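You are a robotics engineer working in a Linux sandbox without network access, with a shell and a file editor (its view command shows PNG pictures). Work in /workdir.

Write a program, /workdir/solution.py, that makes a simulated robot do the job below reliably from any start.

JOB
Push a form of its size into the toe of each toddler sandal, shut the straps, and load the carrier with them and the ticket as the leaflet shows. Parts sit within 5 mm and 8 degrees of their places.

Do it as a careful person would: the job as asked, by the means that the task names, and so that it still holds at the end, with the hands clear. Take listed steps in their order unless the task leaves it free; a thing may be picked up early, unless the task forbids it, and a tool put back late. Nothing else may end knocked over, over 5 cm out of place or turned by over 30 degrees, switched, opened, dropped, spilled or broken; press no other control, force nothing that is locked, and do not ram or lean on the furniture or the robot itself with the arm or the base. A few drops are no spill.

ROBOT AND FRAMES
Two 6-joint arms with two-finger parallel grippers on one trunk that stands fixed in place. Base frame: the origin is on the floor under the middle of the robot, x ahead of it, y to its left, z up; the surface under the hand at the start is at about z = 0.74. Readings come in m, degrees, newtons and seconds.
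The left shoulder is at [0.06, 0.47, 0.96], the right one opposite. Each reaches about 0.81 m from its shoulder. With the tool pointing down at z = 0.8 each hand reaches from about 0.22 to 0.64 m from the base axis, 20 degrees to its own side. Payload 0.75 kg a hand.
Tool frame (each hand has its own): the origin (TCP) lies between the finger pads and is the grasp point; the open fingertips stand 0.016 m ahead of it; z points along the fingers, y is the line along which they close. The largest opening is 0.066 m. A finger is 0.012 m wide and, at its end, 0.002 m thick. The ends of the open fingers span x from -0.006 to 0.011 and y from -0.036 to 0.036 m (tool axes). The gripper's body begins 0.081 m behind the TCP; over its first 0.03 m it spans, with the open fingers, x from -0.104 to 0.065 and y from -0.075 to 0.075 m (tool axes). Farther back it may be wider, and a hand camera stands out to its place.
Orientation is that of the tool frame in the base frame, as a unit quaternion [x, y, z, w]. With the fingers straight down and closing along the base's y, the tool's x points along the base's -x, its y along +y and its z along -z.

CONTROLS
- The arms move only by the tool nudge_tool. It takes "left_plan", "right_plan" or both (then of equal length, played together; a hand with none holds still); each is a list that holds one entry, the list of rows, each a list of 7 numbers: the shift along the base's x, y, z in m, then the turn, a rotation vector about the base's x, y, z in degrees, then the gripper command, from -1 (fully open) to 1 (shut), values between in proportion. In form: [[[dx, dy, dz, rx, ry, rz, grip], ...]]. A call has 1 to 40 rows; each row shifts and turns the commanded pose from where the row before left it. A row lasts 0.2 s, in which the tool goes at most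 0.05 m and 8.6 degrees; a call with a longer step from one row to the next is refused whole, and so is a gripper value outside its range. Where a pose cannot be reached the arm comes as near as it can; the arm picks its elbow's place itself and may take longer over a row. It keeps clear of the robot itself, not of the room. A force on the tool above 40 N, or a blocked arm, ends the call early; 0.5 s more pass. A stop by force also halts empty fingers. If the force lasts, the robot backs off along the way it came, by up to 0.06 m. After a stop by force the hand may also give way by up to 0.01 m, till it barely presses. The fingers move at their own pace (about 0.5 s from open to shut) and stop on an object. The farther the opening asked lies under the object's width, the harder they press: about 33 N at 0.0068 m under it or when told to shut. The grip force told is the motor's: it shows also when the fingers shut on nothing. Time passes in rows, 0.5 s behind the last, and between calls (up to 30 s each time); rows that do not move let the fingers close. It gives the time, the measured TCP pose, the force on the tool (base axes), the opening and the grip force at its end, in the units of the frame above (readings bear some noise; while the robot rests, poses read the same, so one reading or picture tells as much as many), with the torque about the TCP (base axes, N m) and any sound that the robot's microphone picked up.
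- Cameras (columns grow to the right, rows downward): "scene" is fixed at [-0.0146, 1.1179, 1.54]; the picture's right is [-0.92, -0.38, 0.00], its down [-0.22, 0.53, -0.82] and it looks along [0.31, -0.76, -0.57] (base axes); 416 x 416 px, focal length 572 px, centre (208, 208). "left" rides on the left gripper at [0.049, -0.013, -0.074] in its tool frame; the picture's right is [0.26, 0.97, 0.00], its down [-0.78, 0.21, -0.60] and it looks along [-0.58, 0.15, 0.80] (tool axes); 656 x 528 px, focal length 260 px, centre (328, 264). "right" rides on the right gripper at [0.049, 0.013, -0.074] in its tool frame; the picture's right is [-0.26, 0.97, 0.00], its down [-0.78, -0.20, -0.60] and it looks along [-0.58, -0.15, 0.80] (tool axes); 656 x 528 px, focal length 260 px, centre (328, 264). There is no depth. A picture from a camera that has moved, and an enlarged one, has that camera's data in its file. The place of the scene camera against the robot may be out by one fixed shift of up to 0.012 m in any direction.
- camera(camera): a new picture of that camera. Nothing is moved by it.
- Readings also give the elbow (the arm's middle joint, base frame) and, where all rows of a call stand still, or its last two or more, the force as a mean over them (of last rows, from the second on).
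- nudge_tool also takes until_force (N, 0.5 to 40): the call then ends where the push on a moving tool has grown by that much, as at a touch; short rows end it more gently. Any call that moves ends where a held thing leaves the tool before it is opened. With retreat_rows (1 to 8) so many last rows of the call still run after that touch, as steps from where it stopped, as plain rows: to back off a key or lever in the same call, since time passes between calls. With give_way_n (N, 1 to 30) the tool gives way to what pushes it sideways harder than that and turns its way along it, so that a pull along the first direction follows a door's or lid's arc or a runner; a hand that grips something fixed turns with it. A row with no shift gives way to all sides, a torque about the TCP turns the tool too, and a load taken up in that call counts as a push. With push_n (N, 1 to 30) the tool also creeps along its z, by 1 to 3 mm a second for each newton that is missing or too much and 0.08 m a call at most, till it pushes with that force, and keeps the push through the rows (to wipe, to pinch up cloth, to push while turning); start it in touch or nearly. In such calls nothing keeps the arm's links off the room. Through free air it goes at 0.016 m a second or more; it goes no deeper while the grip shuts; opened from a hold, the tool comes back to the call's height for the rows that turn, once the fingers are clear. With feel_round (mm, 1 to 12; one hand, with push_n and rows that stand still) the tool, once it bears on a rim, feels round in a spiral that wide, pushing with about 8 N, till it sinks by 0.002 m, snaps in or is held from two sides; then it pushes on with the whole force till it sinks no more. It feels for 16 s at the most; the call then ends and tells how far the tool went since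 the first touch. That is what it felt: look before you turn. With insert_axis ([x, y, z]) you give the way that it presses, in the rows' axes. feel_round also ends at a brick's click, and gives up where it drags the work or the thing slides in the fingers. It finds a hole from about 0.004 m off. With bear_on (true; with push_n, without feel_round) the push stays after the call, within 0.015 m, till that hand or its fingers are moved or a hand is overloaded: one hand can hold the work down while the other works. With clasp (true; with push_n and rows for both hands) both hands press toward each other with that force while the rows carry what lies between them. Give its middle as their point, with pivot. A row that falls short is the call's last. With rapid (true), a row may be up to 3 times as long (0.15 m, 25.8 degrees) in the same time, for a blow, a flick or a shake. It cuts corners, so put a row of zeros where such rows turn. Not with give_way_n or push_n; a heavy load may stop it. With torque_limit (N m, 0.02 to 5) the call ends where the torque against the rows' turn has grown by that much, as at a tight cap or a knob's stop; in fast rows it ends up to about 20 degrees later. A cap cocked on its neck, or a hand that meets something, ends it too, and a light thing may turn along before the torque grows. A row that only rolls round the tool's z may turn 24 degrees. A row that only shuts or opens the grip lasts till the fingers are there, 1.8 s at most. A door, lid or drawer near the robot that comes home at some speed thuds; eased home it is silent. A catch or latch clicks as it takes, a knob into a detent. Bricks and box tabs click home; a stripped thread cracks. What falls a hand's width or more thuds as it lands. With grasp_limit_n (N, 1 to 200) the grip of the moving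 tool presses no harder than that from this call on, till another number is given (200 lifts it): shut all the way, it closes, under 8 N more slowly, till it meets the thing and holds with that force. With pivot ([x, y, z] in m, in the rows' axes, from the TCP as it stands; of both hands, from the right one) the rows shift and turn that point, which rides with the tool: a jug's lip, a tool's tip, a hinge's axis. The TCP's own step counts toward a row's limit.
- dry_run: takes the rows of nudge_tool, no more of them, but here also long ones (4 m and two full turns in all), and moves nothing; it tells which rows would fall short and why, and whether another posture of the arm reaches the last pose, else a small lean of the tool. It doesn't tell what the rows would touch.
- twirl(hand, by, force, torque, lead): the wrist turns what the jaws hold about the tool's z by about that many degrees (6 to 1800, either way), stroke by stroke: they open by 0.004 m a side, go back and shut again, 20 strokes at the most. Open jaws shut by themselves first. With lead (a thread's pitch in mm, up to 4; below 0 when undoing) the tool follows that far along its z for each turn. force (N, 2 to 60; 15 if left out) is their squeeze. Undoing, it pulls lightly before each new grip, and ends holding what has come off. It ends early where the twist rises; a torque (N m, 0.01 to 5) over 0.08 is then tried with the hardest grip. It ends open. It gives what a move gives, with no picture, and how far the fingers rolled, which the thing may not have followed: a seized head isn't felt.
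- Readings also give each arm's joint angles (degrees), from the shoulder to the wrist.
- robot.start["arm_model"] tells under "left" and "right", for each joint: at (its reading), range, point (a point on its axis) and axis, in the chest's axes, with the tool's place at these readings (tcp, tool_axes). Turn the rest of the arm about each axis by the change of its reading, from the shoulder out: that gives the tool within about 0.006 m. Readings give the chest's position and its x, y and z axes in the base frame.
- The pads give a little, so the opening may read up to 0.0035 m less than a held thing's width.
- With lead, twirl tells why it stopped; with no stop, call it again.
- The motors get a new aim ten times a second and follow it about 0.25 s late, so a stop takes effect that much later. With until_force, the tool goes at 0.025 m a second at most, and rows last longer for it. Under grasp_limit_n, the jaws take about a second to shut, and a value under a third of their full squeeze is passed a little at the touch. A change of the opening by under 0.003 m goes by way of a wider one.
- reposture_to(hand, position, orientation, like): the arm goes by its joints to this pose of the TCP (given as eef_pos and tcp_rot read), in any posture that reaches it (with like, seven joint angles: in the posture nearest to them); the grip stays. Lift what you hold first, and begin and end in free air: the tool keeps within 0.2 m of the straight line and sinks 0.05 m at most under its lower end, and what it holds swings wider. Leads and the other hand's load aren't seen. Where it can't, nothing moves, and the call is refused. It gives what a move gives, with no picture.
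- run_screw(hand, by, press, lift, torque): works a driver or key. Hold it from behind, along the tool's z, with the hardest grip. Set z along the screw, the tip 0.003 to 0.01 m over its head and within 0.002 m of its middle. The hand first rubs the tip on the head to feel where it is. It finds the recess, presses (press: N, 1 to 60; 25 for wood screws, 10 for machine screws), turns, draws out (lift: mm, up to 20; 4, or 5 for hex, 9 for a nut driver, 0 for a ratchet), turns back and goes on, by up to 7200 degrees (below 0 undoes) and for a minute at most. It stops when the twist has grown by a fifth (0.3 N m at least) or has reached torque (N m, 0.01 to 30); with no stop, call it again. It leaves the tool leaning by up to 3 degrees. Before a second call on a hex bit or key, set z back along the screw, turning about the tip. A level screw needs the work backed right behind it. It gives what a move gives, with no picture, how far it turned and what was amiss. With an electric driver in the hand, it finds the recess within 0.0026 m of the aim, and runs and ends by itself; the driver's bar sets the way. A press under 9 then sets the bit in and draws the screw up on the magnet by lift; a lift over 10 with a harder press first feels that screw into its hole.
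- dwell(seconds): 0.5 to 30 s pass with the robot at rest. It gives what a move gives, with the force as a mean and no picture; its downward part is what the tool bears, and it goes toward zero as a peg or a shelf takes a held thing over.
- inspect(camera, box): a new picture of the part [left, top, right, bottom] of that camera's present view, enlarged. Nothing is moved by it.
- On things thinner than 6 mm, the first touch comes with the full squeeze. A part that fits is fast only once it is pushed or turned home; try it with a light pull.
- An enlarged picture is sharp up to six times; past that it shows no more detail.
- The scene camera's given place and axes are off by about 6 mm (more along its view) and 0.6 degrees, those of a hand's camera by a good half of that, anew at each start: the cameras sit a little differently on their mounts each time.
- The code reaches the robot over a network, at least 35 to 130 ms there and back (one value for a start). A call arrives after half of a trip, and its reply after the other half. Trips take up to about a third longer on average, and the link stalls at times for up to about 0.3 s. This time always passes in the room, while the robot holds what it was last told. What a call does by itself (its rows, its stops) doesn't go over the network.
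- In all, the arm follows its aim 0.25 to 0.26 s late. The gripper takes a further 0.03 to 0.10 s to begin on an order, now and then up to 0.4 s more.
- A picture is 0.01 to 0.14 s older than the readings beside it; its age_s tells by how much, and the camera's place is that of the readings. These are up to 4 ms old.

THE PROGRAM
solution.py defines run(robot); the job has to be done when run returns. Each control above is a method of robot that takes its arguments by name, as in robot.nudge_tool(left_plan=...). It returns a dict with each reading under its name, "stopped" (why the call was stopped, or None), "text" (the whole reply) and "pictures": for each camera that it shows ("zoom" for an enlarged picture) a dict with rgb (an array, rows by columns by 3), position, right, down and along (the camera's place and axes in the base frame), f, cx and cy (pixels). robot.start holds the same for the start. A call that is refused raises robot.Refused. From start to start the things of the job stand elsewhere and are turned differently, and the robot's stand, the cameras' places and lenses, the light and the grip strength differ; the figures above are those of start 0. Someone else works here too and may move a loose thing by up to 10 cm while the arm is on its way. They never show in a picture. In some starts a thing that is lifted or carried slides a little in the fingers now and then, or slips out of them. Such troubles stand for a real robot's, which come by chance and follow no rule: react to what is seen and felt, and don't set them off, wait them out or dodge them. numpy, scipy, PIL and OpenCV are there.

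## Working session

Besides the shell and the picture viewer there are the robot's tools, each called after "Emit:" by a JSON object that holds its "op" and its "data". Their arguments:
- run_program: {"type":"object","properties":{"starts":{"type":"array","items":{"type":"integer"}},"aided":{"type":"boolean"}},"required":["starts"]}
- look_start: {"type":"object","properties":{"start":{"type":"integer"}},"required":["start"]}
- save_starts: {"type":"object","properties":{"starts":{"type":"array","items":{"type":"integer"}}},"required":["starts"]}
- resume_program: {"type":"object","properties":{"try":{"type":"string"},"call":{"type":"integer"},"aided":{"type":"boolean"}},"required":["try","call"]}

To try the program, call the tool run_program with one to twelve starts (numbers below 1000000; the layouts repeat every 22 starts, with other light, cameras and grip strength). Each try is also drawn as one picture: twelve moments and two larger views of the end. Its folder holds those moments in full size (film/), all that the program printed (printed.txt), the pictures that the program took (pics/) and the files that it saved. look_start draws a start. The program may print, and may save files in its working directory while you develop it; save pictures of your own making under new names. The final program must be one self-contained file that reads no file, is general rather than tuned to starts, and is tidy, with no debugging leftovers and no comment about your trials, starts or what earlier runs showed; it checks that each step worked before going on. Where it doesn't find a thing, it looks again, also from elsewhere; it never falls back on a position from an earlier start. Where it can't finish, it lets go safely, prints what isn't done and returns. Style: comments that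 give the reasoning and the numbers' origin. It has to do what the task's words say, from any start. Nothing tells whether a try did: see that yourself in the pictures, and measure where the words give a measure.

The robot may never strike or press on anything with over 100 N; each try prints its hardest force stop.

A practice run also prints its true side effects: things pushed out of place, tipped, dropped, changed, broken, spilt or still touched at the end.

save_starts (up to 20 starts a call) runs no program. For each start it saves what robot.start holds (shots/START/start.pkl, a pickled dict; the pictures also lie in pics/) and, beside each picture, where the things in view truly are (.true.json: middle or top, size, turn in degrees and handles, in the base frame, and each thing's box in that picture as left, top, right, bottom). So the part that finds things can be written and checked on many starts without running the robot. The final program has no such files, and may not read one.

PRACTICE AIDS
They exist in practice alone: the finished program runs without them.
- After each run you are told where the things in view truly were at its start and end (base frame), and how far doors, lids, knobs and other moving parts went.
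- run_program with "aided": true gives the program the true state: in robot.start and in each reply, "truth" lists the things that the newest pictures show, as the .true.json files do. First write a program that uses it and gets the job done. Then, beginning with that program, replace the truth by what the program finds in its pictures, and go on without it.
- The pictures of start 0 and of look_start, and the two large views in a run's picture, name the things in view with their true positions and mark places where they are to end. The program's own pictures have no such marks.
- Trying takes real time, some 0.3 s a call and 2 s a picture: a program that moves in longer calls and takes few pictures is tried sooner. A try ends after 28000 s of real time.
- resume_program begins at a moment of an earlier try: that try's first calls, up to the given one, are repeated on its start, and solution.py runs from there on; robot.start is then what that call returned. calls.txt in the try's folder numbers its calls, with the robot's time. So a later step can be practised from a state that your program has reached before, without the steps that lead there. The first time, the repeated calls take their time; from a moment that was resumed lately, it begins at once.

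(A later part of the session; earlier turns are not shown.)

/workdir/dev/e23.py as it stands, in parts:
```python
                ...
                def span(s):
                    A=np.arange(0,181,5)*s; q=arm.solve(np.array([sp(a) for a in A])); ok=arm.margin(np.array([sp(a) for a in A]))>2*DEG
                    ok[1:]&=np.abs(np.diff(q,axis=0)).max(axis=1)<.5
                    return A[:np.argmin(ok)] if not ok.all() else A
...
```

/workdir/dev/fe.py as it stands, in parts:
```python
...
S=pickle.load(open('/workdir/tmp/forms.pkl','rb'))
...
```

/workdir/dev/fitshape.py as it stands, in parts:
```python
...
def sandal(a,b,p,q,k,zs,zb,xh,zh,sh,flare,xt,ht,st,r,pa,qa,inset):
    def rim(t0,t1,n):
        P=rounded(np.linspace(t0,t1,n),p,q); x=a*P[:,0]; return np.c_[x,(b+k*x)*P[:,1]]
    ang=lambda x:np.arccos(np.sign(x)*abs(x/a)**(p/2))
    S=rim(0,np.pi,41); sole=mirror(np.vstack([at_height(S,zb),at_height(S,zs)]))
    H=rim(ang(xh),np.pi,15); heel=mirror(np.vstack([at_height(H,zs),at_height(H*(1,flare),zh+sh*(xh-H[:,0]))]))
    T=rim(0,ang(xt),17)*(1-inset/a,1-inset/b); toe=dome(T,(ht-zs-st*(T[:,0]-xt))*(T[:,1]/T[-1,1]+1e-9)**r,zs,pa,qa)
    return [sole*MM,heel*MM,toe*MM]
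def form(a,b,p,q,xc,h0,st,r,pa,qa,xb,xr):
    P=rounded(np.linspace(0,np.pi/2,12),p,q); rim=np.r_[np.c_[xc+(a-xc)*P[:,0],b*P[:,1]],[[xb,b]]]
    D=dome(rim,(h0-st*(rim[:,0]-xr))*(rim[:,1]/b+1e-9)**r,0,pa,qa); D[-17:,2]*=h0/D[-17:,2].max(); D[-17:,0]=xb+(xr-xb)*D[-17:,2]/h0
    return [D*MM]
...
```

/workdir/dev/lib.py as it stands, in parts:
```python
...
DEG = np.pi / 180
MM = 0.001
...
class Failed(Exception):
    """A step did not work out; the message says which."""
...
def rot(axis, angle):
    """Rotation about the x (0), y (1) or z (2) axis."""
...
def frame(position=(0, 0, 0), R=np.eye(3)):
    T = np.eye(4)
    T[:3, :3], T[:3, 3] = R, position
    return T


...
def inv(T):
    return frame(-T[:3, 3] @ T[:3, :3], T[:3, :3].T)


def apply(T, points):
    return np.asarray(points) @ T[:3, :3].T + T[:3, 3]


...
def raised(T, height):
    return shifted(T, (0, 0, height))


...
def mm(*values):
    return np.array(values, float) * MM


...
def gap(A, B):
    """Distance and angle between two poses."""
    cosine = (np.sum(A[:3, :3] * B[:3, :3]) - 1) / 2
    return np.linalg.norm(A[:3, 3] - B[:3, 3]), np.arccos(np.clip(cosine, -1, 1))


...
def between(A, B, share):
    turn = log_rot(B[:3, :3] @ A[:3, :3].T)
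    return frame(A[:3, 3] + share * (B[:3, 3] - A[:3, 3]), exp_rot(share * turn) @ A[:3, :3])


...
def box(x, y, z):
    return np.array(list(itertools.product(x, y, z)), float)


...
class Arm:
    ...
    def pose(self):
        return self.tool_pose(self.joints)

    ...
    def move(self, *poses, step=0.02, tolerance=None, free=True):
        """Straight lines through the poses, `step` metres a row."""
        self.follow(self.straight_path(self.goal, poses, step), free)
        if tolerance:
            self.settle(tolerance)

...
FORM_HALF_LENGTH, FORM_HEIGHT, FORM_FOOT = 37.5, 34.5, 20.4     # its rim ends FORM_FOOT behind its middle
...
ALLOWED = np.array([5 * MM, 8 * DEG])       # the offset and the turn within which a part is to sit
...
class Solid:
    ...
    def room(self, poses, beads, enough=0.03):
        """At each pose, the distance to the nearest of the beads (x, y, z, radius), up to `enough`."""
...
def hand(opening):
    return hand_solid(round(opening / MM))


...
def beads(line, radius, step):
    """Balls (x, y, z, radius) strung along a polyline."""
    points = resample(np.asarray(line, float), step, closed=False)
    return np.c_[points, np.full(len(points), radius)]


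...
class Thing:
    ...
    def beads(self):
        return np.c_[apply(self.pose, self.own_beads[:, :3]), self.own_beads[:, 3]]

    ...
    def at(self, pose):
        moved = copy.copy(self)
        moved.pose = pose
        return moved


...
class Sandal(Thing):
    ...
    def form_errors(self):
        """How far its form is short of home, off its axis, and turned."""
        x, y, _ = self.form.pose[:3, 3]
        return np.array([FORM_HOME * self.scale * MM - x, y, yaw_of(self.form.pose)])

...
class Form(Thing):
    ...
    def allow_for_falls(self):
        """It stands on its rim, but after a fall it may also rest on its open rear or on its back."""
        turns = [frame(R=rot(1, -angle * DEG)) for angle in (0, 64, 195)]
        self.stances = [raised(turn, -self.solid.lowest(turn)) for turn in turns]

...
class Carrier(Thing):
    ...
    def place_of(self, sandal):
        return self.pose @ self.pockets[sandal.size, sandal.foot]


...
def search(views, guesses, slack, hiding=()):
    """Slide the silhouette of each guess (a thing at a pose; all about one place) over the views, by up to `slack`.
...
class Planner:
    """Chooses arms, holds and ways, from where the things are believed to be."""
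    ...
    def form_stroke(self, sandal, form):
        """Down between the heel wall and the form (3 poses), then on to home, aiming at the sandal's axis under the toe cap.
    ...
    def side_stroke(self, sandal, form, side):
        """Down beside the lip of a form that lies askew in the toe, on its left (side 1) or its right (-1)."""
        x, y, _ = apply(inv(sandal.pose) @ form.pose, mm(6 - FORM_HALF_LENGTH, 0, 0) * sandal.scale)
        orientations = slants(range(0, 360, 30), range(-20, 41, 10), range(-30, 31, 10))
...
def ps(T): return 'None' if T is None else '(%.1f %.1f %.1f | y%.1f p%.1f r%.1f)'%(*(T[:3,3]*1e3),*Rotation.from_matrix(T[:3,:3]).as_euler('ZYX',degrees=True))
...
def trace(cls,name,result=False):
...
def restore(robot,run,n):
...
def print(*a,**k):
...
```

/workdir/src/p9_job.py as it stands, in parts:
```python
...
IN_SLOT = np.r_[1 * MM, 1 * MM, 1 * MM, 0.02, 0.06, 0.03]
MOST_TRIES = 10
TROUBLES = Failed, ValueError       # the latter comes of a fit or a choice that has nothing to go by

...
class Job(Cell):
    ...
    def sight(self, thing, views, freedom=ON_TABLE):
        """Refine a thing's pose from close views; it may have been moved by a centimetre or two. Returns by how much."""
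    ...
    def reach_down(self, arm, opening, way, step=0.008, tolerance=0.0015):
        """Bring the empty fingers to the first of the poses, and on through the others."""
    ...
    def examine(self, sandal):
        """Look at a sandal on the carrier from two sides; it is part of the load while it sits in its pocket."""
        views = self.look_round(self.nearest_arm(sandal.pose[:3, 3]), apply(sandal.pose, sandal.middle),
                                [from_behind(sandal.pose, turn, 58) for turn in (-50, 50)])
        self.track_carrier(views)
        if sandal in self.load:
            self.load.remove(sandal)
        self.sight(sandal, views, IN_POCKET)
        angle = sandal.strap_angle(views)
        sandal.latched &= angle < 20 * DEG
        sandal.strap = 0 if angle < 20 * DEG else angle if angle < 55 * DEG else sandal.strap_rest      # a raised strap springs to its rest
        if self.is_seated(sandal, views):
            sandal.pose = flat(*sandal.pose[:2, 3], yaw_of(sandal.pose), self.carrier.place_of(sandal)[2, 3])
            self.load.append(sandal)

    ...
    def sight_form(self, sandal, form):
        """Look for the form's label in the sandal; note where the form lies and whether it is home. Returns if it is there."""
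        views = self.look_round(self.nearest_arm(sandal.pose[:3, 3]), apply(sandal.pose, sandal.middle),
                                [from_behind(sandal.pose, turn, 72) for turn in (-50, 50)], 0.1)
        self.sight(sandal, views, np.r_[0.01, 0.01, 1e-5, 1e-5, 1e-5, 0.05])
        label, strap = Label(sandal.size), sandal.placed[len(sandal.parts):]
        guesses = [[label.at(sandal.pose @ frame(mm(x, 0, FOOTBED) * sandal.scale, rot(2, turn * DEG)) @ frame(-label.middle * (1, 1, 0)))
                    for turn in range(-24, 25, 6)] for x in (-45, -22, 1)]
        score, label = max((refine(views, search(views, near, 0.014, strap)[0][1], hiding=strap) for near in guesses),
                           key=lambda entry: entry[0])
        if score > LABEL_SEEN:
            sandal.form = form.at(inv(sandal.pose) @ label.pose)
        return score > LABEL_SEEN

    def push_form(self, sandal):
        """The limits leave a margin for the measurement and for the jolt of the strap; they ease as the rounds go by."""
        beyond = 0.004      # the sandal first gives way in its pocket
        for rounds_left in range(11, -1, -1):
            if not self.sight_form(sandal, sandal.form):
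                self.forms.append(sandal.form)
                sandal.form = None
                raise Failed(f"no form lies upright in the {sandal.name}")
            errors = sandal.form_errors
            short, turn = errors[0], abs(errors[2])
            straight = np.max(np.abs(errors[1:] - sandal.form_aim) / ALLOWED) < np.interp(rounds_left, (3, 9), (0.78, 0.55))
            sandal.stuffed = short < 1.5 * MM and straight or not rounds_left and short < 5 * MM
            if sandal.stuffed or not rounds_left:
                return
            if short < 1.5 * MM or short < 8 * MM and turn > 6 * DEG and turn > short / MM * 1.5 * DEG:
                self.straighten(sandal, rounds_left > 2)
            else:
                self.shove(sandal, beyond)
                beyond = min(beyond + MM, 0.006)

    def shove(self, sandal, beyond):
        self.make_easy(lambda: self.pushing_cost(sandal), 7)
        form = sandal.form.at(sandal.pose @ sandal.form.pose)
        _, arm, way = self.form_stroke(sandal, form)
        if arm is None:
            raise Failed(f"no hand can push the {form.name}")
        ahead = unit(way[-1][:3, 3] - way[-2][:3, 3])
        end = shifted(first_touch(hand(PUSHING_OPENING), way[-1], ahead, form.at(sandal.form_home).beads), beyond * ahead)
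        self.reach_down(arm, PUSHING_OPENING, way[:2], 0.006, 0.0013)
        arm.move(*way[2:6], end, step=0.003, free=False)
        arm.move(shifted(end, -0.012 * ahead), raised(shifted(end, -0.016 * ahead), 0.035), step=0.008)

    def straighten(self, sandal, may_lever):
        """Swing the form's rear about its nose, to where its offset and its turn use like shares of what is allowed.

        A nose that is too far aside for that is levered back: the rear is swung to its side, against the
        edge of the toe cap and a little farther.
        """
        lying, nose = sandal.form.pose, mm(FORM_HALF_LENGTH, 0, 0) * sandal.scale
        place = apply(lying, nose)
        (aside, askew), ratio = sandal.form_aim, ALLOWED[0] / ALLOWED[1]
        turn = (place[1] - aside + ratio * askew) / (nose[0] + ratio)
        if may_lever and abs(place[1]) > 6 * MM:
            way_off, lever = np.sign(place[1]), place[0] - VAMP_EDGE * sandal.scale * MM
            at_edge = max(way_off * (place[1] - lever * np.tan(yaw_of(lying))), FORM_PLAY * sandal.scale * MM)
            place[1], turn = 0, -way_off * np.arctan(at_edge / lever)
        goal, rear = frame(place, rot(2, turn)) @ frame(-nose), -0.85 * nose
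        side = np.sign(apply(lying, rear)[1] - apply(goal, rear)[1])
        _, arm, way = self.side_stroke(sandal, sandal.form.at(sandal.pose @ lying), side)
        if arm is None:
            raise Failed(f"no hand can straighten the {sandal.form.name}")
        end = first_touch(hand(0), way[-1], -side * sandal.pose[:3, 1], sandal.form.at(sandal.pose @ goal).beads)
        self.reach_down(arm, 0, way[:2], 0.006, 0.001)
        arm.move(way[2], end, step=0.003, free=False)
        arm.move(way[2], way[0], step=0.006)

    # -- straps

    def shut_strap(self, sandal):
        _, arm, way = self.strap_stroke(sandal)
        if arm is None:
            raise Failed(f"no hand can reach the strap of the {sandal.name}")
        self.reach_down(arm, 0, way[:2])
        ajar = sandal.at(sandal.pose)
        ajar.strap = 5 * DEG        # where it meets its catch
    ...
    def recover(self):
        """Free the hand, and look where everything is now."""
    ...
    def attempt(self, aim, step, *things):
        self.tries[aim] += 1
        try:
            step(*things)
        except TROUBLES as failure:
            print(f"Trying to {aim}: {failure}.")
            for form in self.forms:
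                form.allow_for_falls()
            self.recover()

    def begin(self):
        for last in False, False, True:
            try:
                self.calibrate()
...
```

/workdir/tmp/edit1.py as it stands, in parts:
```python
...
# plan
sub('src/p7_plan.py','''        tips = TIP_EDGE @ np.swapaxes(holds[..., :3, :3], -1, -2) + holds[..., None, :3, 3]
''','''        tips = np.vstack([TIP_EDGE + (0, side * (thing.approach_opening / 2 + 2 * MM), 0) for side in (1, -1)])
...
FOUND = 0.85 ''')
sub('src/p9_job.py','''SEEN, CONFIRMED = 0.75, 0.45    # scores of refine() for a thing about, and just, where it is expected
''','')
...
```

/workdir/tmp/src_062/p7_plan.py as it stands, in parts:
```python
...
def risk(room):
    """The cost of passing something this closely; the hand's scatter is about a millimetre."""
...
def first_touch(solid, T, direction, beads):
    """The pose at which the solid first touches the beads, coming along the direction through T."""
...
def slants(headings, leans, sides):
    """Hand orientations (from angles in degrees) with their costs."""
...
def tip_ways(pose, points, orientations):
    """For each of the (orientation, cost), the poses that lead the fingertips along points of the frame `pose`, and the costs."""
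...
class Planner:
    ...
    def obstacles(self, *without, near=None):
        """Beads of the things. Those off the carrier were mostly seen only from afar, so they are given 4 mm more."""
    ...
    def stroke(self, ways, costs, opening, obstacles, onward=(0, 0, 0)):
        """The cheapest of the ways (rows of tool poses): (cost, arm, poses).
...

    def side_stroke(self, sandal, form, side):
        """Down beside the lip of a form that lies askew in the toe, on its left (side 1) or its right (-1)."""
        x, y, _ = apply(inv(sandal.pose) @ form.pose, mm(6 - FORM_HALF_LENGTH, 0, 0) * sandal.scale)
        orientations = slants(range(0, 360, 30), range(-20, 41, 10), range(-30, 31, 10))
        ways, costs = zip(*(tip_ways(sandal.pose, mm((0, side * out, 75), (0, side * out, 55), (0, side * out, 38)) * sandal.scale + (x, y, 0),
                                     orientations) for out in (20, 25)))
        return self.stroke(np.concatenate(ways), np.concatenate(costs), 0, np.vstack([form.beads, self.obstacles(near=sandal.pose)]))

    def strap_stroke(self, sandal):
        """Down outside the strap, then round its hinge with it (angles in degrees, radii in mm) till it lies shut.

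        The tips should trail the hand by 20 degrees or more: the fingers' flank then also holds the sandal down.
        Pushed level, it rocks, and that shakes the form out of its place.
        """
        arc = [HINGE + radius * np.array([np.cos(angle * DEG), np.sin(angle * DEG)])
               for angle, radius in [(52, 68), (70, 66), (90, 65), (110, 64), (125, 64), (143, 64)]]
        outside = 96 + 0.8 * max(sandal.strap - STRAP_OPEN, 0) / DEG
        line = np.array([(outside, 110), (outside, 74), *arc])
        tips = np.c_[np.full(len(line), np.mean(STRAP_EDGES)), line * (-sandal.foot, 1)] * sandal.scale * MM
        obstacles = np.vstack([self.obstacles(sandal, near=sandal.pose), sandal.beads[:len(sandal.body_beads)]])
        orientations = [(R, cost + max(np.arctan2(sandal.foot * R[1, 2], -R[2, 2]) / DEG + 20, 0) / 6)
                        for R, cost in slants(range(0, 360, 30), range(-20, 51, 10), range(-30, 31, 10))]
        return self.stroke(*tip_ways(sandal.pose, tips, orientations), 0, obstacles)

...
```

View /workdir/tmp/m.png

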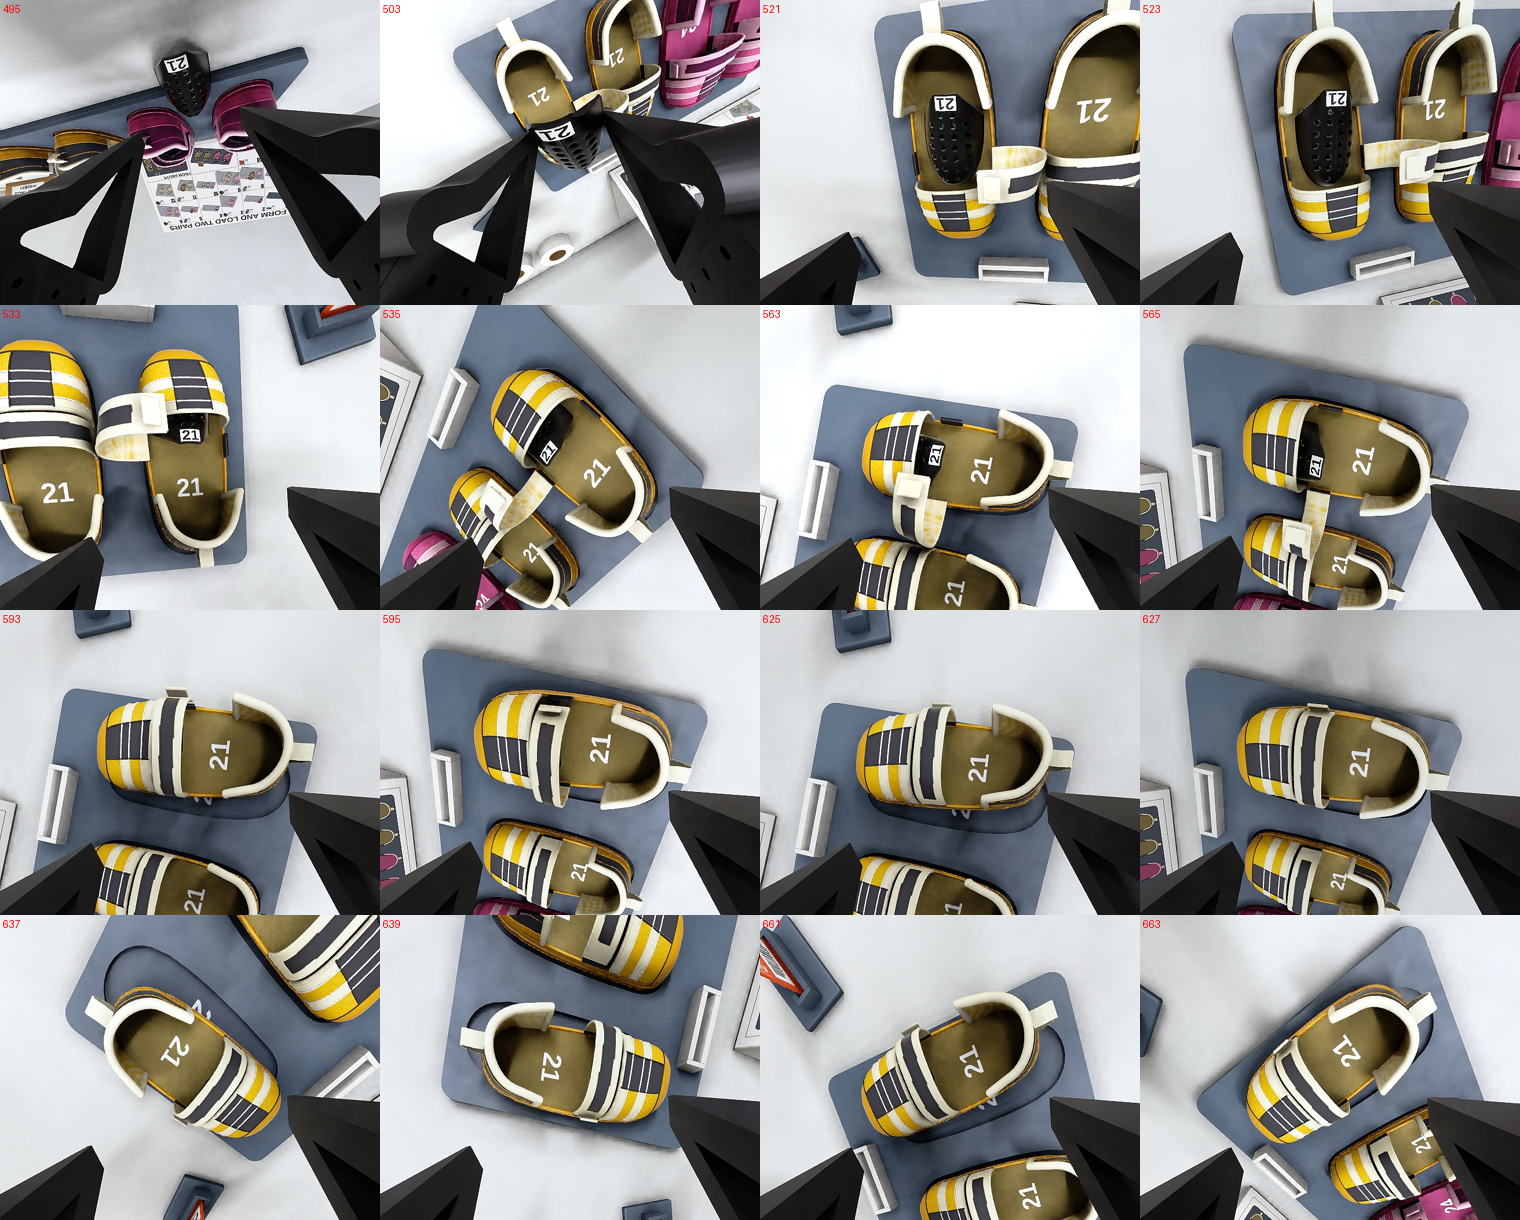

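```bash
cd /workdir/dev && export OMP_NUM_THREADS=1 && cat ck.py | head -20 && cat > ss1.py <<'E'
import sys,re; from lib import *
class R: counting=0
for run in sys.argv[1:]:
    for l in open(f'/workdir/runs/{run}/trace.txt'):
        if m:=re.search(r'CHECKPOINT (\d+) shut the strap of the (.*)',l):
            j,_=restore(R(),run,int(m[1])); s=next(s for s in j.sandals if s.name==m[2].strip()); out=[]
            for side in -s.foot,s.foot:
                f=s.form.at(s.pose@frame(mm(40,0,12.5)*s.scale)@frame(mm(30,0,0),rot(2,-side*4*DEG))@frame(mm(-30,0,0)))
                c,arm,way=j.side_stroke(s,f,side)
                if arm is None: out.append('none'); continue
                w=np.array([raised(way[0],.03),raised(way[0],.015),*way]); n=len(s.body_beads); H=hand(0)
                out.append('%4.1f %-5s strap %4.1f body %4.1f form %4.1f %s'%(c,arm.name,*[H.room(w,b).min()*1e3 for b in (s.beads[n:],s.beads[:n],f.beads)],ps(inv(s.pose)@way[-1])[-22:]))
            print(run[-3:],s.name[-4:],' || '.join(out))
E
python3 ss1.py $(cd ../runs; ls -d 058* 057_start3)
```

```text
from off import *
import lib
class Dummy: pass
def ck(run,n):
    r=Dummy(); return restore(r,run,n)[0]
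rt3 24 L  1.6 right strap  5.9 body  3.9 form  3.2 | y90.0 p30.0 r-180.0) ||  0.1 right strap 18.7 body  8.7 form  7.5  | y-0.0 p10.0 r180.0)
rt3 24 R  3.1 left  strap  2.0 body  3.9 form  3.2  y-90.0 p30.0 r-180.0) ||  0.1 left  strap 18.5 body  8.7 form  7.5  | y-0.0 p10.0 r180.0)
rt3 21 L 526.0 left  strap -5.9 body  3.0 form  2.3  | y60.0 p20.0 r180.0) ||  0.1 left  strap 25.0 body  7.8 form  6.6  | y-0.0 p10.0 r180.0)
rt3 21 R 81.5 left  strap -3.1 body  4.2 form  4.0  y-90.0 p20.0 r-180.0) ||  0.1 left  strap 24.8 body  7.8 form  6.6  | y-0.0 p10.0 r180.0)
112 24 L  1.6 left  strap  5.9 body  3.9 form  3.2  | y90.0 p30.0 r180.0) ||  0.3 left  strap  8.4 body  8.7 form  7.1  y-118.2 p9.8 r-169.8)
112 24 R  3.4 right strap  2.0 body  6.7 form  3.0  y-84.3 p29.5 r-168.5) ||  0.5 right strap  8.5 body  8.7 form  7.1  | y118.2 p9.8 r169.8)
112 21 L 51.9 right strap -2.5 body -0.8 form  1.9  y-178.2 p9.8 r-169.8) ||  0.2 right strap 10.1 body  7.9 form  6.3 y-120.0 p10.0 r-180.0)
112 21 R 81.5 right strap -3.1 body  4.2 form  4.0  y-90.0 p20.0 r-180.0) ||  0.2 right strap 10.5 body  7.9 form  6.3  y120.0 p10.0 r-180.0)
115 24 L  1.8 left  strap  5.9 body  3.9 form  3.2 | y90.0 p30.0 r-180.0) ||  0.4 left  strap  8.4 body  8.7 form  7.1  y-118.2 p9.8 r-169.8)
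115 24 R 142.8 left  strap -4.0 body  2.9 form  2.3 | y176.4 p19.7 r169.4) ||  0.5 left  strap  8.5 body  8.7 form  7.1  | y118.2 p9.8 r169.8)
115 21 L  2.6 left  strap  2.7 body  8.9 form  3.3 | y120.0 p40.0 r180.0) ||  0.7 left  strap 21.6 body  7.8 form  7.0  y-116.5 p9.4 r-159.7)
115 21 R  4.8 right strap  2.5 body  1.6 form  1.4  y-90.0 p40.0 r-180.0) ||  0.6 right strap 21.4 body  7.8 form  7.0  | y116.5 p9.4 r159.7)
116 24 L  1.6 left  strap  5.9 body  3.9 form  3.2 | y90.0 p30.0 r-180.0) ||  0.4 left  strap  8.4 body  8.7 form  7.1  y-118.2 p9.8 r-169.8)
116 24 R  3.3 right strap  2.0 body  3.9 form  3.2  y-90.0 p30.0 r-180.0) ||  0.5 right strap  8.5 body  8.7 form  7.1  | y118.2 p9.8 r169.8)
116 21 L 498.1 right strap -5.9 body  6.7 form  3.1  y120.0 p20.0 r-180.0) ||  0.2 right strap 10.1 body  7.9 form  6.3  y-120.0 p10.0 r180.0)
116 21 R 81.5 right strap -3.1 body  4.2 form  4.0  y-90.0 p20.0 r-180.0) ||  0.2 right strap 10.5 body  7.9 form  6.3 | y120.0 p10.0 r180.0)
117 24 L  2.7 left  strap  2.1 body  4.9 form  4.5  | y90.0 p20.0 r180.0) ||  0.3 left  strap 18.7 body  8.7 form  7.5  | y-0.0 p10.0 r180.0)
117 24 R 782.6 left  strap -6.5 body  3.1 form  2.0 y-150.0 p30.0 r-180.0) ||  0.5 left  strap  8.5 body  8.7 form  7.1  | y118.2 p9.8 r169.8)
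117 21 L  4.9 left  strap  5.8 body  7.8 form  1.3 | y120.0 p40.0 r180.0) ||  0.8 left  strap 21.6 body  7.8 form  7.0  y-116.5 p9.4 r-159.7)
117 21 R  8.6 right strap  0.3 body  3.2 form  2.9  y-90.0 p30.0 r-180.0) ||  0.2 right strap 10.5 body  7.9 form  6.3 | y120.0 p10.0 r180.0)
118 24 L  2.7 left  strap  2.1 body  4.9 form  4.5  | y90.0 p20.0 r180.0) ||  0.1 left  strap 18.7 body  8.7 form  7.5  | y-0.0 p10.0 r180.0)
118 24 R 1654.7 left  strap -7.7 body  6.3 form -0.1 0 | y90.0 p0.0 r180.0) ||  0.3 left  strap 12.9 body 10.7 form  6.0  | y30.0 p10.0 r180.0)
118 21 L  1.9 left  strap  3.5 body  3.2 form  2.9  | y90.0 p30.0 r180.0) ||  0.4 left  strap 15.2 body  7.9 form  6.4  y-118.2 p9.8 r-169.8)
118 21 R  8.6 right strap  0.3 body  3.2 form  2.9  y-90.0 p30.0 r-180.0) ||  0.4 right strap  9.2 body  7.7 form  8.9 9 | y88.2 p9.8 r169.8)
125 24 L  1.6 left  strap  5.9 body  3.9 form  3.2  | y90.0 p30.0 r180.0) ||  0.3 left  strap  8.4 body  8.7 form  7.1  y-118.2 p9.8 r-169.8)
125 24 R  3.1 right strap  2.0 body  3.9 form  3.2  y-90.0 p30.0 r-180.0) ||  0.4 right strap  8.5 body  8.7 form  7.1  | y118.2 p9.8 r169.8)
125 21 L  7.8 right strap  0.4 body  4.2 form  4.0  | y90.0 p20.0 r180.0) ||  0.2 right strap 10.1 body  7.9 form  6.3 y-120.0 p10.0 r-180.0)
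125 21 R 81.5 right strap -3.1 body  4.2 form  4.0  y-90.0 p20.0 r-180.0) ||  0.2 right strap 10.5 body  7.9 form  6.3 | y120.0 p10.0 r180.0)
127 24 L  3.0 left  strap  3.1 body  4.6 form  3.8 y-133.9 p25.7 r-146.3) ||  1.1 left  strap 29.8 body  5.8 form  6.1 y-142.9 p18.7 r-158.8)
127 24 R  3.5 right strap  2.0 body  8.3 form  2.1 y-111.7 p39.3 r-167.0) ||  0.8 right strap 23.6 body  9.1 form  7.7  | y115.0 p8.6 r149.6)
127 21 L 52.0 right strap -2.5 body -0.8 form  1.9  y-178.2 p9.8 r-169.8) ||  0.2 right strap 10.1 body  7.9 form  6.3 y-120.0 p10.0 r-180.0)
127 21 R 81.5 right strap -3.1 body  4.2 form  4.0  y-90.0 p20.0 r-180.0) ||  0.2 right strap 10.5 body  7.9 form  6.3 | y120.0 p10.0 r180.0)
128 24 L  1.6 left  strap  5.9 body  3.9 form  3.2  | y90.0 p30.0 r180.0) ||  0.2 left  strap 18.7 body  8.7 form  7.5  | y-0.0 p10.0 r180.0)
128 24 R 155.0 left  strap -4.1 body  0.2 form  2.3  | y178.2 p9.8 r169.8) ||  0.4 left  strap  8.5 body  8.7 form  7.1  | y118.2 p9.8 r169.8)
128 21 L  2.2 left  strap  2.7 body  8.9 form  3.3 | y120.0 p40.0 r180.0) ||  0.7 left  strap 21.6 body  7.8 form  7.0  y-116.5 p9.4 r-159.7)
128 21 R  4.6 right strap  2.5 body  1.6 form  1.4 | y-90.0 p40.0 r180.0) ||  0.4 right strap  9.2 body  7.7 form  8.9 9 | y88.2 p9.8 r169.8)
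130 24 L  2.7 right strap  2.1 body  4.9 form  4.5 | y90.0 p20.0 r-180.0) ||  0.1 right strap 18.7 body  8.7 form  7.5  | y-0.0 p10.0 r180.0)
130 24 R  3.1 left  strap  2.0 body  3.9 form  3.2  y-90.0 p30.0 r-180.0) ||  0.1 left  strap 18.5 body  8.7 form  7.5  | y-0.0 p10.0 r180.0)
130 21 L  7.7 left  strap  0.4 body  4.2 form  4.0  | y90.0 p20.0 r180.0) ||  0.1 left  strap 25.0 body  7.8 form  6.6  | y-0.0 p10.0 r180.0)
130 21 R 81.5 left  strap -3.1 body  4.2 form  4.0  y-90.0 p20.0 r-180.0) ||  0.1 left  strap 24.8 body  7.8 form  6.6  | y-0.0 p10.0 r180.0)
131 24 L  2.7 left  strap  2.1 body  4.9 form  4.5 | y90.0 p20.0 r-180.0) ||  0.2 left  strap 18.7 body  8.7 form  7.5  | y-0.0 p10.0 r180.0)
131 24 R 1654.7 left  strap -7.7 body  6.3 form -0.1 0 | y90.0 p0.0 r180.0) ||  0.3 left  strap  8.5 body  8.7 form  7.1  | y118.2 p9.8 r169.8)
131 21 L  1.9 left  strap  3.5 body  3.2 form  2.9  | y90.0 p30.0 r180.0) ||  0.4 left  strap 15.2 body  7.9 form  6.4  y-118.2 p9.8 r-169.8)
131 21 R  4.6 right strap  2.5 body  1.6 form  1.4  y-90.0 p40.0 r-180.0) ||  0.4 right strap 15.2 body  7.9 form  6.4  | y118.2 p9.8 r169.8)
```

```bash
cd /workdir && python3 - <<'E'
import sys; sys.path.insert(0,'dev'); from ed import *
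span('src/p7_plan.py','    def side_stroke(self','    def strap_stroke(self','''    def side_stroke(self, sandal, form, side):
        """Down beside the lip of a form that lies askew in the toe, on its left (side 1) or its right (-1).

        On the hinge's side the open strap overhangs that place, so the fingers may also come in from behind or across the lip.
        """
        x, y, _ = apply(inv(sandal.pose) @ form.pose, mm(6 - FORM_HALF_LENGTH, 0, 0) * sandal.scale)
        orientations = slants(range(0, 360, 15), range(-20, 41, 10), range(-40, 41, 10))
        ways, costs = zip(*(tip_ways(sandal.pose, (mm(0, side * out, z) + np.outer((1, 0.7, 0.4, 0.15, 0), mm(-back, -side * inward, 0))
                                                   + mm(*box([0], [0], (40, 29, 18, 8, 0)))) * sandal.scale + (x, y, 0), orientations)
                            for out, z in [(20, 38), (24, 38)] for back, inward in [(0, 0), (0, 18), (22, 12)]))
        return self.stroke(np.concatenate(ways), np.concatenate(costs), 0, np.vstack([form.beads, self.obstacles(near=sandal.pose)]))

''')
E
sed -i 's/\[:80\]:/[:2000]:/' src/p7_plan.py; ./mk.sh e12; cd dev; export OMP_NUM_THREADS=1; sed -i 's/for side in -s.foot,s.foot:/for side in -s.foot,:/; s/c,arm,way=j.side_stroke(s,f,side)/t=time.process_time(); c,arm,way=j.side_stroke(s,f,side); out.append("%.1fs"%(time.process_time()-t))/; s/ps(inv(s.pose)@way\[-1\])\[-22:\]/ps(inv(s.pose)@way[0])/' ss1.py; python3 ss1.py 057_start3 058_start112 058_start115 058_start117 058_start118 058_start128
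```

```text
rt3 24 L 1.0s ||  0.8 right strap  5.5 body  7.5 form  6.1 (8.4 -9.3 95.9 | y105.0 p30.0 r180.0)
rt3 24 R 1.3s ||  1.3 left  strap  4.4 body  3.7 form  6.2 (-13.4 15.2 95.9 | y-90.0 p30.0 r-180.0)
rt3 21 L 1.4s ||  2.1 left  strap  2.8 body  5.2 form  3.7 (2.8 -19.7 85.9 | y-3.5 p9.4 r159.7)
rt3 21 R 1.3s ||  1.3 left  strap  8.9 body  5.9 form  4.0 (6.7 5.4 87.2 | y-105.0 p40.0 r180.0)
112 24 L 0.6s ||  0.7 left  strap  5.5 body  7.5 form  6.1 (-13.6 -15.3 95.9 | y105.0 p30.0 r-180.0)
112 24 R 1.1s ||  1.2 right strap 11.5 body  6.4 form  4.3 (-14.4 12.3 95.4 | y-105.0 p40.0 r-180.0)
112 21 L 1.3s ||  1.6 right strap  3.6 body  9.4 form  5.9 (4.5 -9.2 87.4 | y99.3 p29.5 r168.5)
112 21 R 1.3s ||  1.3 right strap  8.9 body  5.9 form  4.0 (-13.0 10.8 87.2 | y-105.0 p40.0 r-180.0)
115 24 L 0.6s ||  0.7 left  strap  5.5 body  7.5 form  6.1 (-13.6 -15.3 95.9 | y105.0 p30.0 r180.0)
115 24 R 1.3s ||  2.0 left  strap  5.6 body 10.3 form  3.5 (-19.5 12.8 94.8 | y-93.8 p28.0 r-157.2)
115 21 L 0.8s ||  1.3 left  strap  5.7 body  7.8 form  5.2 (1.6 -8.4 86.6 | y78.8 p28.0 r157.2)
115 21 R 1.0s ||  1.3 right strap  8.9 body  5.9 form  4.0 (6.7 5.4 87.2 | y-105.0 p40.0 r-180.0)
117 24 L 1.0s ||  0.7 left  strap  5.5 body  7.5 form  6.1 (-13.6 -15.3 95.9 | y105.0 p30.0 r180.0)
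117 24 R 1.3s ||  2.1 left  strap  5.1 body  5.2 form  3.1 (-16.3 13.4 95.4 | y-135.0 p40.0 r-180.0)
117 21 L 1.4s ||  1.3 left  strap  5.7 body  7.8 form  5.2 (1.6 -8.4 86.6 | y78.8 p28.0 r157.2)
117 21 R 1.3s ||  1.3 right strap  8.9 body  5.9 form  4.0 (-13.0 10.8 87.2 | y-105.0 p40.0 r180.0)
118 24 L 1.2s ||  0.7 left  strap  5.5 body  7.5 form  6.1 (8.4 -9.3 95.9 | y105.0 p30.0 r-180.0)
118 24 R 1.3s ||  1.7 left  strap  5.6 body 10.3 form  3.5 (-16.6 12.1 95.6 | y-99.3 p29.5 r-168.5)
118 21 L 1.1s ||  0.9 left  strap  5.8 body  5.6 form  5.4 (4.6 -8.4 87.4 | y84.3 p29.5 r168.5)
118 21 R 1.4s ||  1.3 right strap  8.9 body  5.9 form  4.0 (-13.0 10.8 87.2 | y-105.0 p40.0 r-180.0)
128 24 L 1.0s ||  0.7 left  strap  5.5 body  7.5 form  6.1 (-13.6 -15.3 95.9 | y105.0 p30.0 r180.0)
128 24 R 1.5s ||  2.0 left  strap  5.1 body  5.2 form  3.1 (-16.3 13.4 95.4 | y-135.0 p40.0 r-180.0)
128 21 L 1.3s ||  1.2 left  strap  5.8 body  5.6 form  5.4 (-15.0 -13.7 87.4 | y84.3 p29.5 r168.5)
128 21 R 1.3s ||  1.3 right strap  8.9 body  5.9 form  4.0 (-13.0 10.8 87.2 | y-105.0 p40.0 r180.0)
```

```bash
cd /workdir/dev && export OMP_NUM_THREADS=1 && cat > ss2.py <<'E'
import sys,re,inspect,textwrap; from lib import *
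import lib
class R: counting=0
src=textwrap.dedent(inspect.getsource(Planner.stroke)); S={}
for n in 80,2000: d={}; exec(src.replace('2000',str(n)),vars(lib),d); S[n]=d['stroke']
for run in sys.argv[1:]:
    for l in open(f'/workdir/runs/{run}/trace.txt'):
        if m:=re.search(r'CHECKPOINT (\d+) (shut the strap of|push the form home in) the (.*)',l):
            j,_=restore(R(),run,int(m[1])); s=next(s for s in j.sandals if s.name==m[3].strip()); out=[]
            for n in S:
                Planner.stroke=S[n]; t=time.process_time()
                c,arm,way=j.strap_stroke(s) if 'shut' in m[2] else j.form_stroke(s,s.form.at(s.pose@s.form.pose))
                out.append('%4.1f (%.1fs)'%(c,time.process_time()-t))
            if 'shut' in m[2]:
                H=hand(0); w=np.array([raised(way[0],.03),raised(way[0],.015),way[0],between(way[0],way[1],.5),way[1]]); R_=(inv(s.pose)@way[0])[:3,:3]
                out.append('strap room %.1f trail %.0f %s'%(H.room(w,s.beads[len(s.body_beads):]).min()*1e3,np.arctan2(s.foot*R_[1,2],-R_[2,2])/DEG,ps(inv(s.pose)@way[0])[-22:]))
            print(run[-3:],s.name[-4:],m[2][:4],*out,end='\n' if 'shut' in m[2] else ' | ')
E
python3 ss2.py 057_start3 058_start112 058_start115 058_start117 058_start118 058_start128 058_start130 058_start131 057_start19
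```

```text
rt3 24 L push  3.5 (0.1s)  3.5 (0.1s) | rt3 24 L shut  0.4 (0.0s)  0.4 (0.0s) strap room 9.7 trail -27 | y60.0 p30.0 r-180.0)
rt3 24 R push  6.0 (0.1s)  6.0 (0.1s) | rt3 24 R push  4.4 (0.1s)  4.4 (0.1s) | rt3 24 R shut  0.7 (0.0s)  0.7 (0.0s) strap room 5.2 trail -36 | y-60.0 p40.0 r180.0)
rt3 21 L push  2.1 (0.1s)  2.1 (0.1s) | rt3 21 L shut  0.6 (0.0s)  0.6 (0.0s) strap room 12.0 trail -20 | y93.6 p19.7 r-169.4)
rt3 21 R push  1.1 (0.1s)  1.1 (0.1s) | rt3 21 R shut  0.2 (0.0s)  0.2 (0.0s) strap room 14.0 trail -20  y-90.0 p20.0 r-180.0)
112 24 L push  0.5 (0.1s)  0.5 (0.1s) | 112 24 L shut  0.4 (0.0s)  0.4 (0.0s) strap room 9.7 trail -27  y120.0 p30.0 r-180.0)
112 24 R push  0.6 (0.1s)  0.6 (0.1s) | 112 24 R shut  0.7 (0.0s)  0.7 (0.0s) strap room 5.2 trail -36 y-120.0 p40.0 r-180.0)
112 21 L push  0.6 (0.1s)  0.6 (0.1s) | 112 21 L shut  0.6 (0.0s)  0.6 (0.0s) strap room 5.7 trail -23 | y150.0 p40.0 r180.0)
112 21 R push  1.0 (0.1s)  1.0 (0.1s) | 112 21 R shut  0.2 (0.0s)  0.2 (0.0s) strap room 14.0 trail -20  y-90.0 p20.0 r-180.0)
115 24 L push  0.3 (0.1s)  0.3 (0.1s) | 115 24 L shut  0.4 (0.0s)  0.4 (0.0s) strap room 9.7 trail -27 | y120.0 p30.0 r180.0)
115 24 R push  0.5 (0.1s)  0.5 (0.1s) | 115 24 R shut  0.7 (0.0s)  0.7 (0.0s) strap room 7.3 trail -23 y-150.0 p40.0 r-180.0)
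115 21 L push  1.4 (0.1s)  1.4 (0.1s) | 115 21 L shut  0.9 (0.0s)  0.9 (0.0s) strap room 5.7 trail -23 | y150.0 p40.0 r180.0)
115 21 R push  1.1 (0.1s)  1.1 (0.1s) | 115 21 R shut  0.7 (0.0s)  0.7 (0.0s) strap room 4.4 trail -36 y-120.0 p40.0 r-180.0)
117 24 L push  0.5 (0.1s)  0.5 (0.1s) | 117 24 L shut  0.2 (0.0s)  0.2 (0.0s) strap room 14.5 trail -20  | y90.0 p20.0 r180.0)
117 24 R push  0.5 (0.1s)  0.5 (0.1s) | 117 24 R shut  0.7 (0.0s)  0.7 (0.0s) strap room 7.3 trail -23 y-150.0 p40.0 r-180.0)
117 21 L push  1.1 (0.1s)  1.1 (0.1s) | 117 21 L shut  1.3 (0.0s)  1.3 (0.0s) strap room 7.1 trail -33 | y111.7 p39.3 r167.0)
117 21 R push  1.0 (0.1s)  1.0 (0.1s) | 117 21 R shut  0.3 (0.0s)  0.3 (0.0s) strap room 14.0 trail -20  y-90.0 p20.0 r-180.0)
118 24 L push  0.4 (0.1s)  0.4 (0.1s) | 118 24 L shut  0.2 (0.0s)  0.2 (0.0s) strap room 14.5 trail -20  | y90.0 p20.0 r180.0)
118 24 R push  0.5 (0.1s)  0.5 (0.1s) | 118 24 R shut  0.5 (0.0s)  0.5 (0.0s) strap room 15.0 trail -20  y-86.4 p19.7 r-169.4)
118 21 L push  0.7 (0.1s)  0.7 (0.1s) | 118 21 L shut  0.5 (0.0s)  0.5 (0.0s) strap room 8.7 trail -27 | y120.0 p30.0 r180.0)
118 21 R push  1.0 (0.1s)  1.0 (0.1s) | 118 21 R shut  0.5 (0.0s)  0.5 (0.0s) strap room 9.3 trail -27 y-120.0 p30.0 r-180.0)
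128 24 L push  0.4 (0.1s)  0.4 (0.1s) | 128 24 L shut  0.3 (0.0s)  0.3 (0.0s) strap room 14.5 trail -20  | y90.0 p20.0 r180.0)
128 24 R push  0.5 (0.1s)  0.5 (0.1s) | 128 24 R shut  0.7 (0.0s)  0.7 (0.0s) strap room 7.3 trail -23 y-150.0 p40.0 r-180.0)
128 21 L push  1.1 (0.1s)  1.1 (0.1s) | 128 21 L shut  1.0 (0.0s)  1.0 (0.0s) strap room 3.9 trail -36 | y120.0 p40.0 r180.0)
128 21 R push  1.0 (0.1s)  1.0 (0.1s) | 128 21 R shut  0.5 (0.0s)  0.5 (0.0s) strap room 9.3 trail -27  y-120.0 p30.0 r180.0)
130 24 L push  0.6 (0.1s)  0.6 (0.1s) | 130 24 L shut  0.2 (0.0s)  0.2 (0.0s) strap room 14.5 trail -20 | y90.0 p20.0 r-180.0)
130 24 R push  2.6 (0.1s)  2.6 (0.1s) | 130 24 R shut  0.4 (0.0s)  0.4 (0.0s) strap room 10.6 trail -27 | y-60.0 p30.0 r180.0)
130 21 L push  0.7 (0.1s)  0.7 (0.1s) | 130 21 L shut  0.2 (0.0s)  0.2 (0.0s) strap room 12.7 trail -20  | y90.0 p20.0 r180.0)
130 21 R push  1.0 (0.1s)  1.0 (0.1s) | 130 21 R shut  0.2 (0.0s)  0.2 (0.0s) strap room 14.0 trail -20  y-90.0 p20.0 r-180.0)
131 24 L push  0.4 (0.1s)  0.4 (0.1s) | 131 24 L shut  0.2 (0.0s)  0.2 (0.0s) strap room 14.5 trail -20 | y90.0 p20.0 r-180.0)
131 24 R push  0.5 (0.1s)  0.5 (0.1s) | 131 24 R shut  0.5 (0.0s)  0.5 (0.0s) strap room 15.0 trail -20  y-86.4 p19.7 r-169.4)
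131 21 L push  0.7 (0.1s)  0.7 (0.1s) | 131 21 L shut  0.5 (0.0s)  0.5 (0.0s) strap room 8.7 trail -27 | y120.0 p30.0 r180.0)
131 21 R push  1.0 (0.1s)  1.0 (0.1s) | 131 21 R shut  0.5 (0.0s)  0.5 (0.0s) strap room 9.3 trail -27 y-120.0 p30.0 r-180.0)
t19 24 L push  0.4 (0.1s)  0.4 (0.1s) | t19 24 L shut  0.2 (0.0s)  0.2 (0.0s) strap room 14.5 trail -20 | y90.0 p20.0 r-180.0)
t19 24 R push  0.5 (0.1s)  0.5 (0.1s) | t19 24 R shut  0.6 (0.0s)  0.6 (0.0s) strap room 7.3 trail -23 y-150.0 p40.0 r-180.0)
t19 21 L push  0.8 (0.1s)  0.8 (0.1s) | t19 21 L shut  0.7 (0.0s)  0.7 (0.0s) strap room 3.9 trail -36  y120.0 p40.0 r-180.0)
t19 21 R push  1.0 (0.1s)  1.0 (0.1s) | t19 21 R shut  0.4 (0.0s)  0.4 (0.0s) strap room 9.3 trail -27 y-120.0 p30.0 r-180.0)
```

```bash
cd /workdir && python3 - <<'E'
import sys; sys.path.insert(0,'dev'); from ed import *
sub('src/p7_plan.py','np.argsort(costs.min(axis=0))[:2000]:','np.argsort(costs.min(axis=0)):')
span('src/p7_plan.py','''        orientations = slants(range(0, 360, 15), range(-20, 41, 10), range(-40, 41, 10))''','    def strap_stroke(self','''        orientations = slants(range(0, 360, 15), range(-20, 41, 10), range(-40, 41, 10))
        descent = [(1, 78), (0.7, 67), (0.4, 56), (0.15, 46), (0, 38)]      # the share of the detour that is left, and the height
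        lines = [mm(*[(-share * back, side * (out - share * inward), z) for share, z in descent]) * sandal.scale + (x, y, 0)
                 for out in (20, 24) for back, inward in [(0, 0), (0, 18), (22, 12)]]
        ways, costs = zip(*(tip_ways(sandal.pose, line, orientations) for line in lines))
        return self.stroke(np.concatenate(ways), np.concatenate(costs), 0, np.vstack([form.beads, self.obstacles(near=sandal.pose)]))

''')
span('src/p9_job.py','    def push_form(self','    def shove(self','''    def push_form(self, sandal):
        """The limits leave a margin for the measurement and for the jolt of the strap; they ease as the rounds go by."""
        beyond = 0.004      # the sandal first gives way in its pocket
        for rounds_left in range(11, -1, -1) if sandal.strap > STRAP_UP else []:        # a fallen strap bars the way
            if not self.sight_form(sandal, sandal.form):
                self.forms.append(sandal.form)
                sandal.form = None
                raise Failed(f"no form lies upright in the {sandal.name}")
            errors = sandal.form_errors
            short, turn = errors[0], abs(errors[2])
            straight = np.max(np.abs(errors[1:] - sandal.form_aim) / ALLOWED) < np.interp(rounds_left, (3, 9), (0.78, 0.55))
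            if short < 1.5 * MM and straight or not rounds_left:
                break
            askew = short < 1.5 * MM or short < 8 * MM and turn > 6 * DEG and turn > short / MM * 1.5 * DEG
            if askew and self.straighten(sandal, rounds_left > 2):
                continue
            if short < 1.5 * MM:
                break
            self.shove(sandal, beyond)
            beyond = min(beyond + MM, 0.006)
        if sandal.form_errors[0] > ALLOWED[0]:
            raise Failed(f"the {sandal.form.name} does not go home")
        sandal.stuffed = True

''')
sub('src/p9_job.py','''        edge of the toe cap and a little farther.
        """''','''        edge of the toe cap and a little farther. Returns whether the fingers had room for it.
        """''')
span('src/p9_job.py','''        _, arm, way = self.side_stroke(sandal''','    # -- straps','''        cost, arm, way = self.side_stroke(sandal, sandal.form.at(sandal.pose @ lying), side)
        if cost > risk(MM) + 2:
            return False
        end = first_touch(hand(0), way[-1], -side * sandal.pose[:3, 1], sandal.form.at(sandal.pose @ goal).beads)
        self.reach_down(arm, 0, way[:3], 0.006, 0.001)
        arm.move(*way[3:], end, step=0.003, free=False)
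        arm.move(*way[::-1], step=0.006)
        return True

''')
sub('src/p9_job.py','''        self.sight(sandal, views, np.r_[0.01, 0.01, 1e-5, 1e-5, 1e-5, 0.05])
''','''        self.sight(sandal, views, np.r_[0.01, 0.01, 1e-5, 1e-5, 1e-5, 0.05])
        if gap(sandal.pose, self.carrier.place_of(sandal))[0] > 0.008:
            raise Failed(f"the {sandal.name} has been shifted")
''')
sub('src/p9_job.py','angle if angle < 55 * DEG else sandal.strap_rest      # a raised strap springs to its rest','angle if angle < STRAP_UP else sandal.strap_rest')
sub('src/p9_job.py','''MOST_TRIES = 10
''','''STRAP_UP = 55 * DEG         # a strap that stands higher than this springs to its rest
MOST_TRIES = 10
''')
sub('src/p9_job.py','''                form.allow_for_falls()
            self.recover()
''','''                form.allow_for_falls()
            self.recover()
            for sandal in set(things) & set(self.load):     # the mishap may have moved it, or its strap
                with contextlib.suppress(*TROUBLES):
                    self.examine(sandal)
''')
E
./mk.sh e12; grep -n "def examine" -A16 src/p9_job.py | head -24
```

```text
189:    def examine(self, sandal):
190-        """Look at a sandal on the carrier from two sides; it is part of the load while it sits in its pocket."""
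191-        views = self.look_round(self.nearest_arm(sandal.pose[:3, 3]), apply(sandal.pose, sandal.middle),
192-                                [from_behind(sandal.pose, turn, 58) for turn in (-50, 50)])
193-        self.track_carrier(views)
194-        if sandal in self.load:
195-            self.load.remove(sandal)
196-        self.sight(sandal, views, IN_POCKET)
197-        angle = sandal.strap_angle(views)
198-        sandal.latched &= angle < 20 * DEG
199-        sandal.strap = 0 if angle < 20 * DEG else angle if angle < STRAP_UP else sandal.strap_rest
200-        if self.is_seated(sandal, views):
201-            sandal.pose = flat(*sandal.pose[:2, 3], yaw_of(sandal.pose), self.carrier.place_of(sandal)[2, 3])
202-            self.load.append(sandal)
203-
204-    def is_seated(self, sandal, views):
205-        """A pocket has 3 mm of play and is 5 mm deep, so a sandal that is level and low and near enough is in it.
--
455:    def examine_ticket(self, slot):
456-        """The ticket is part of the load while it stands in the holder; on top of it, it would be 16 mm higher."""
457-        ticket = self.ticket
458-        if ticket in self.load:
459-            self.load.remove(ticket)
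460-        self.sight(ticket, self.sight_ticket(slot), IN_SLOT * 3)
```

```bash
cd /workdir && python3 - <<'E'
import sys; sys.path.insert(0,'dev'); from ed import *
sub('src/p9_job.py','''        sandal.latched &= angle < 20 * DEG
''','''        sandal.latched &= angle < 20 * DEG
        sandal.stuffed &= angle < STRAP_UP      # while the form can be got at, it is checked anew
''')
E
./mk.sh e12; cp -r src tmp/src_063
```

```text
(no output)
```

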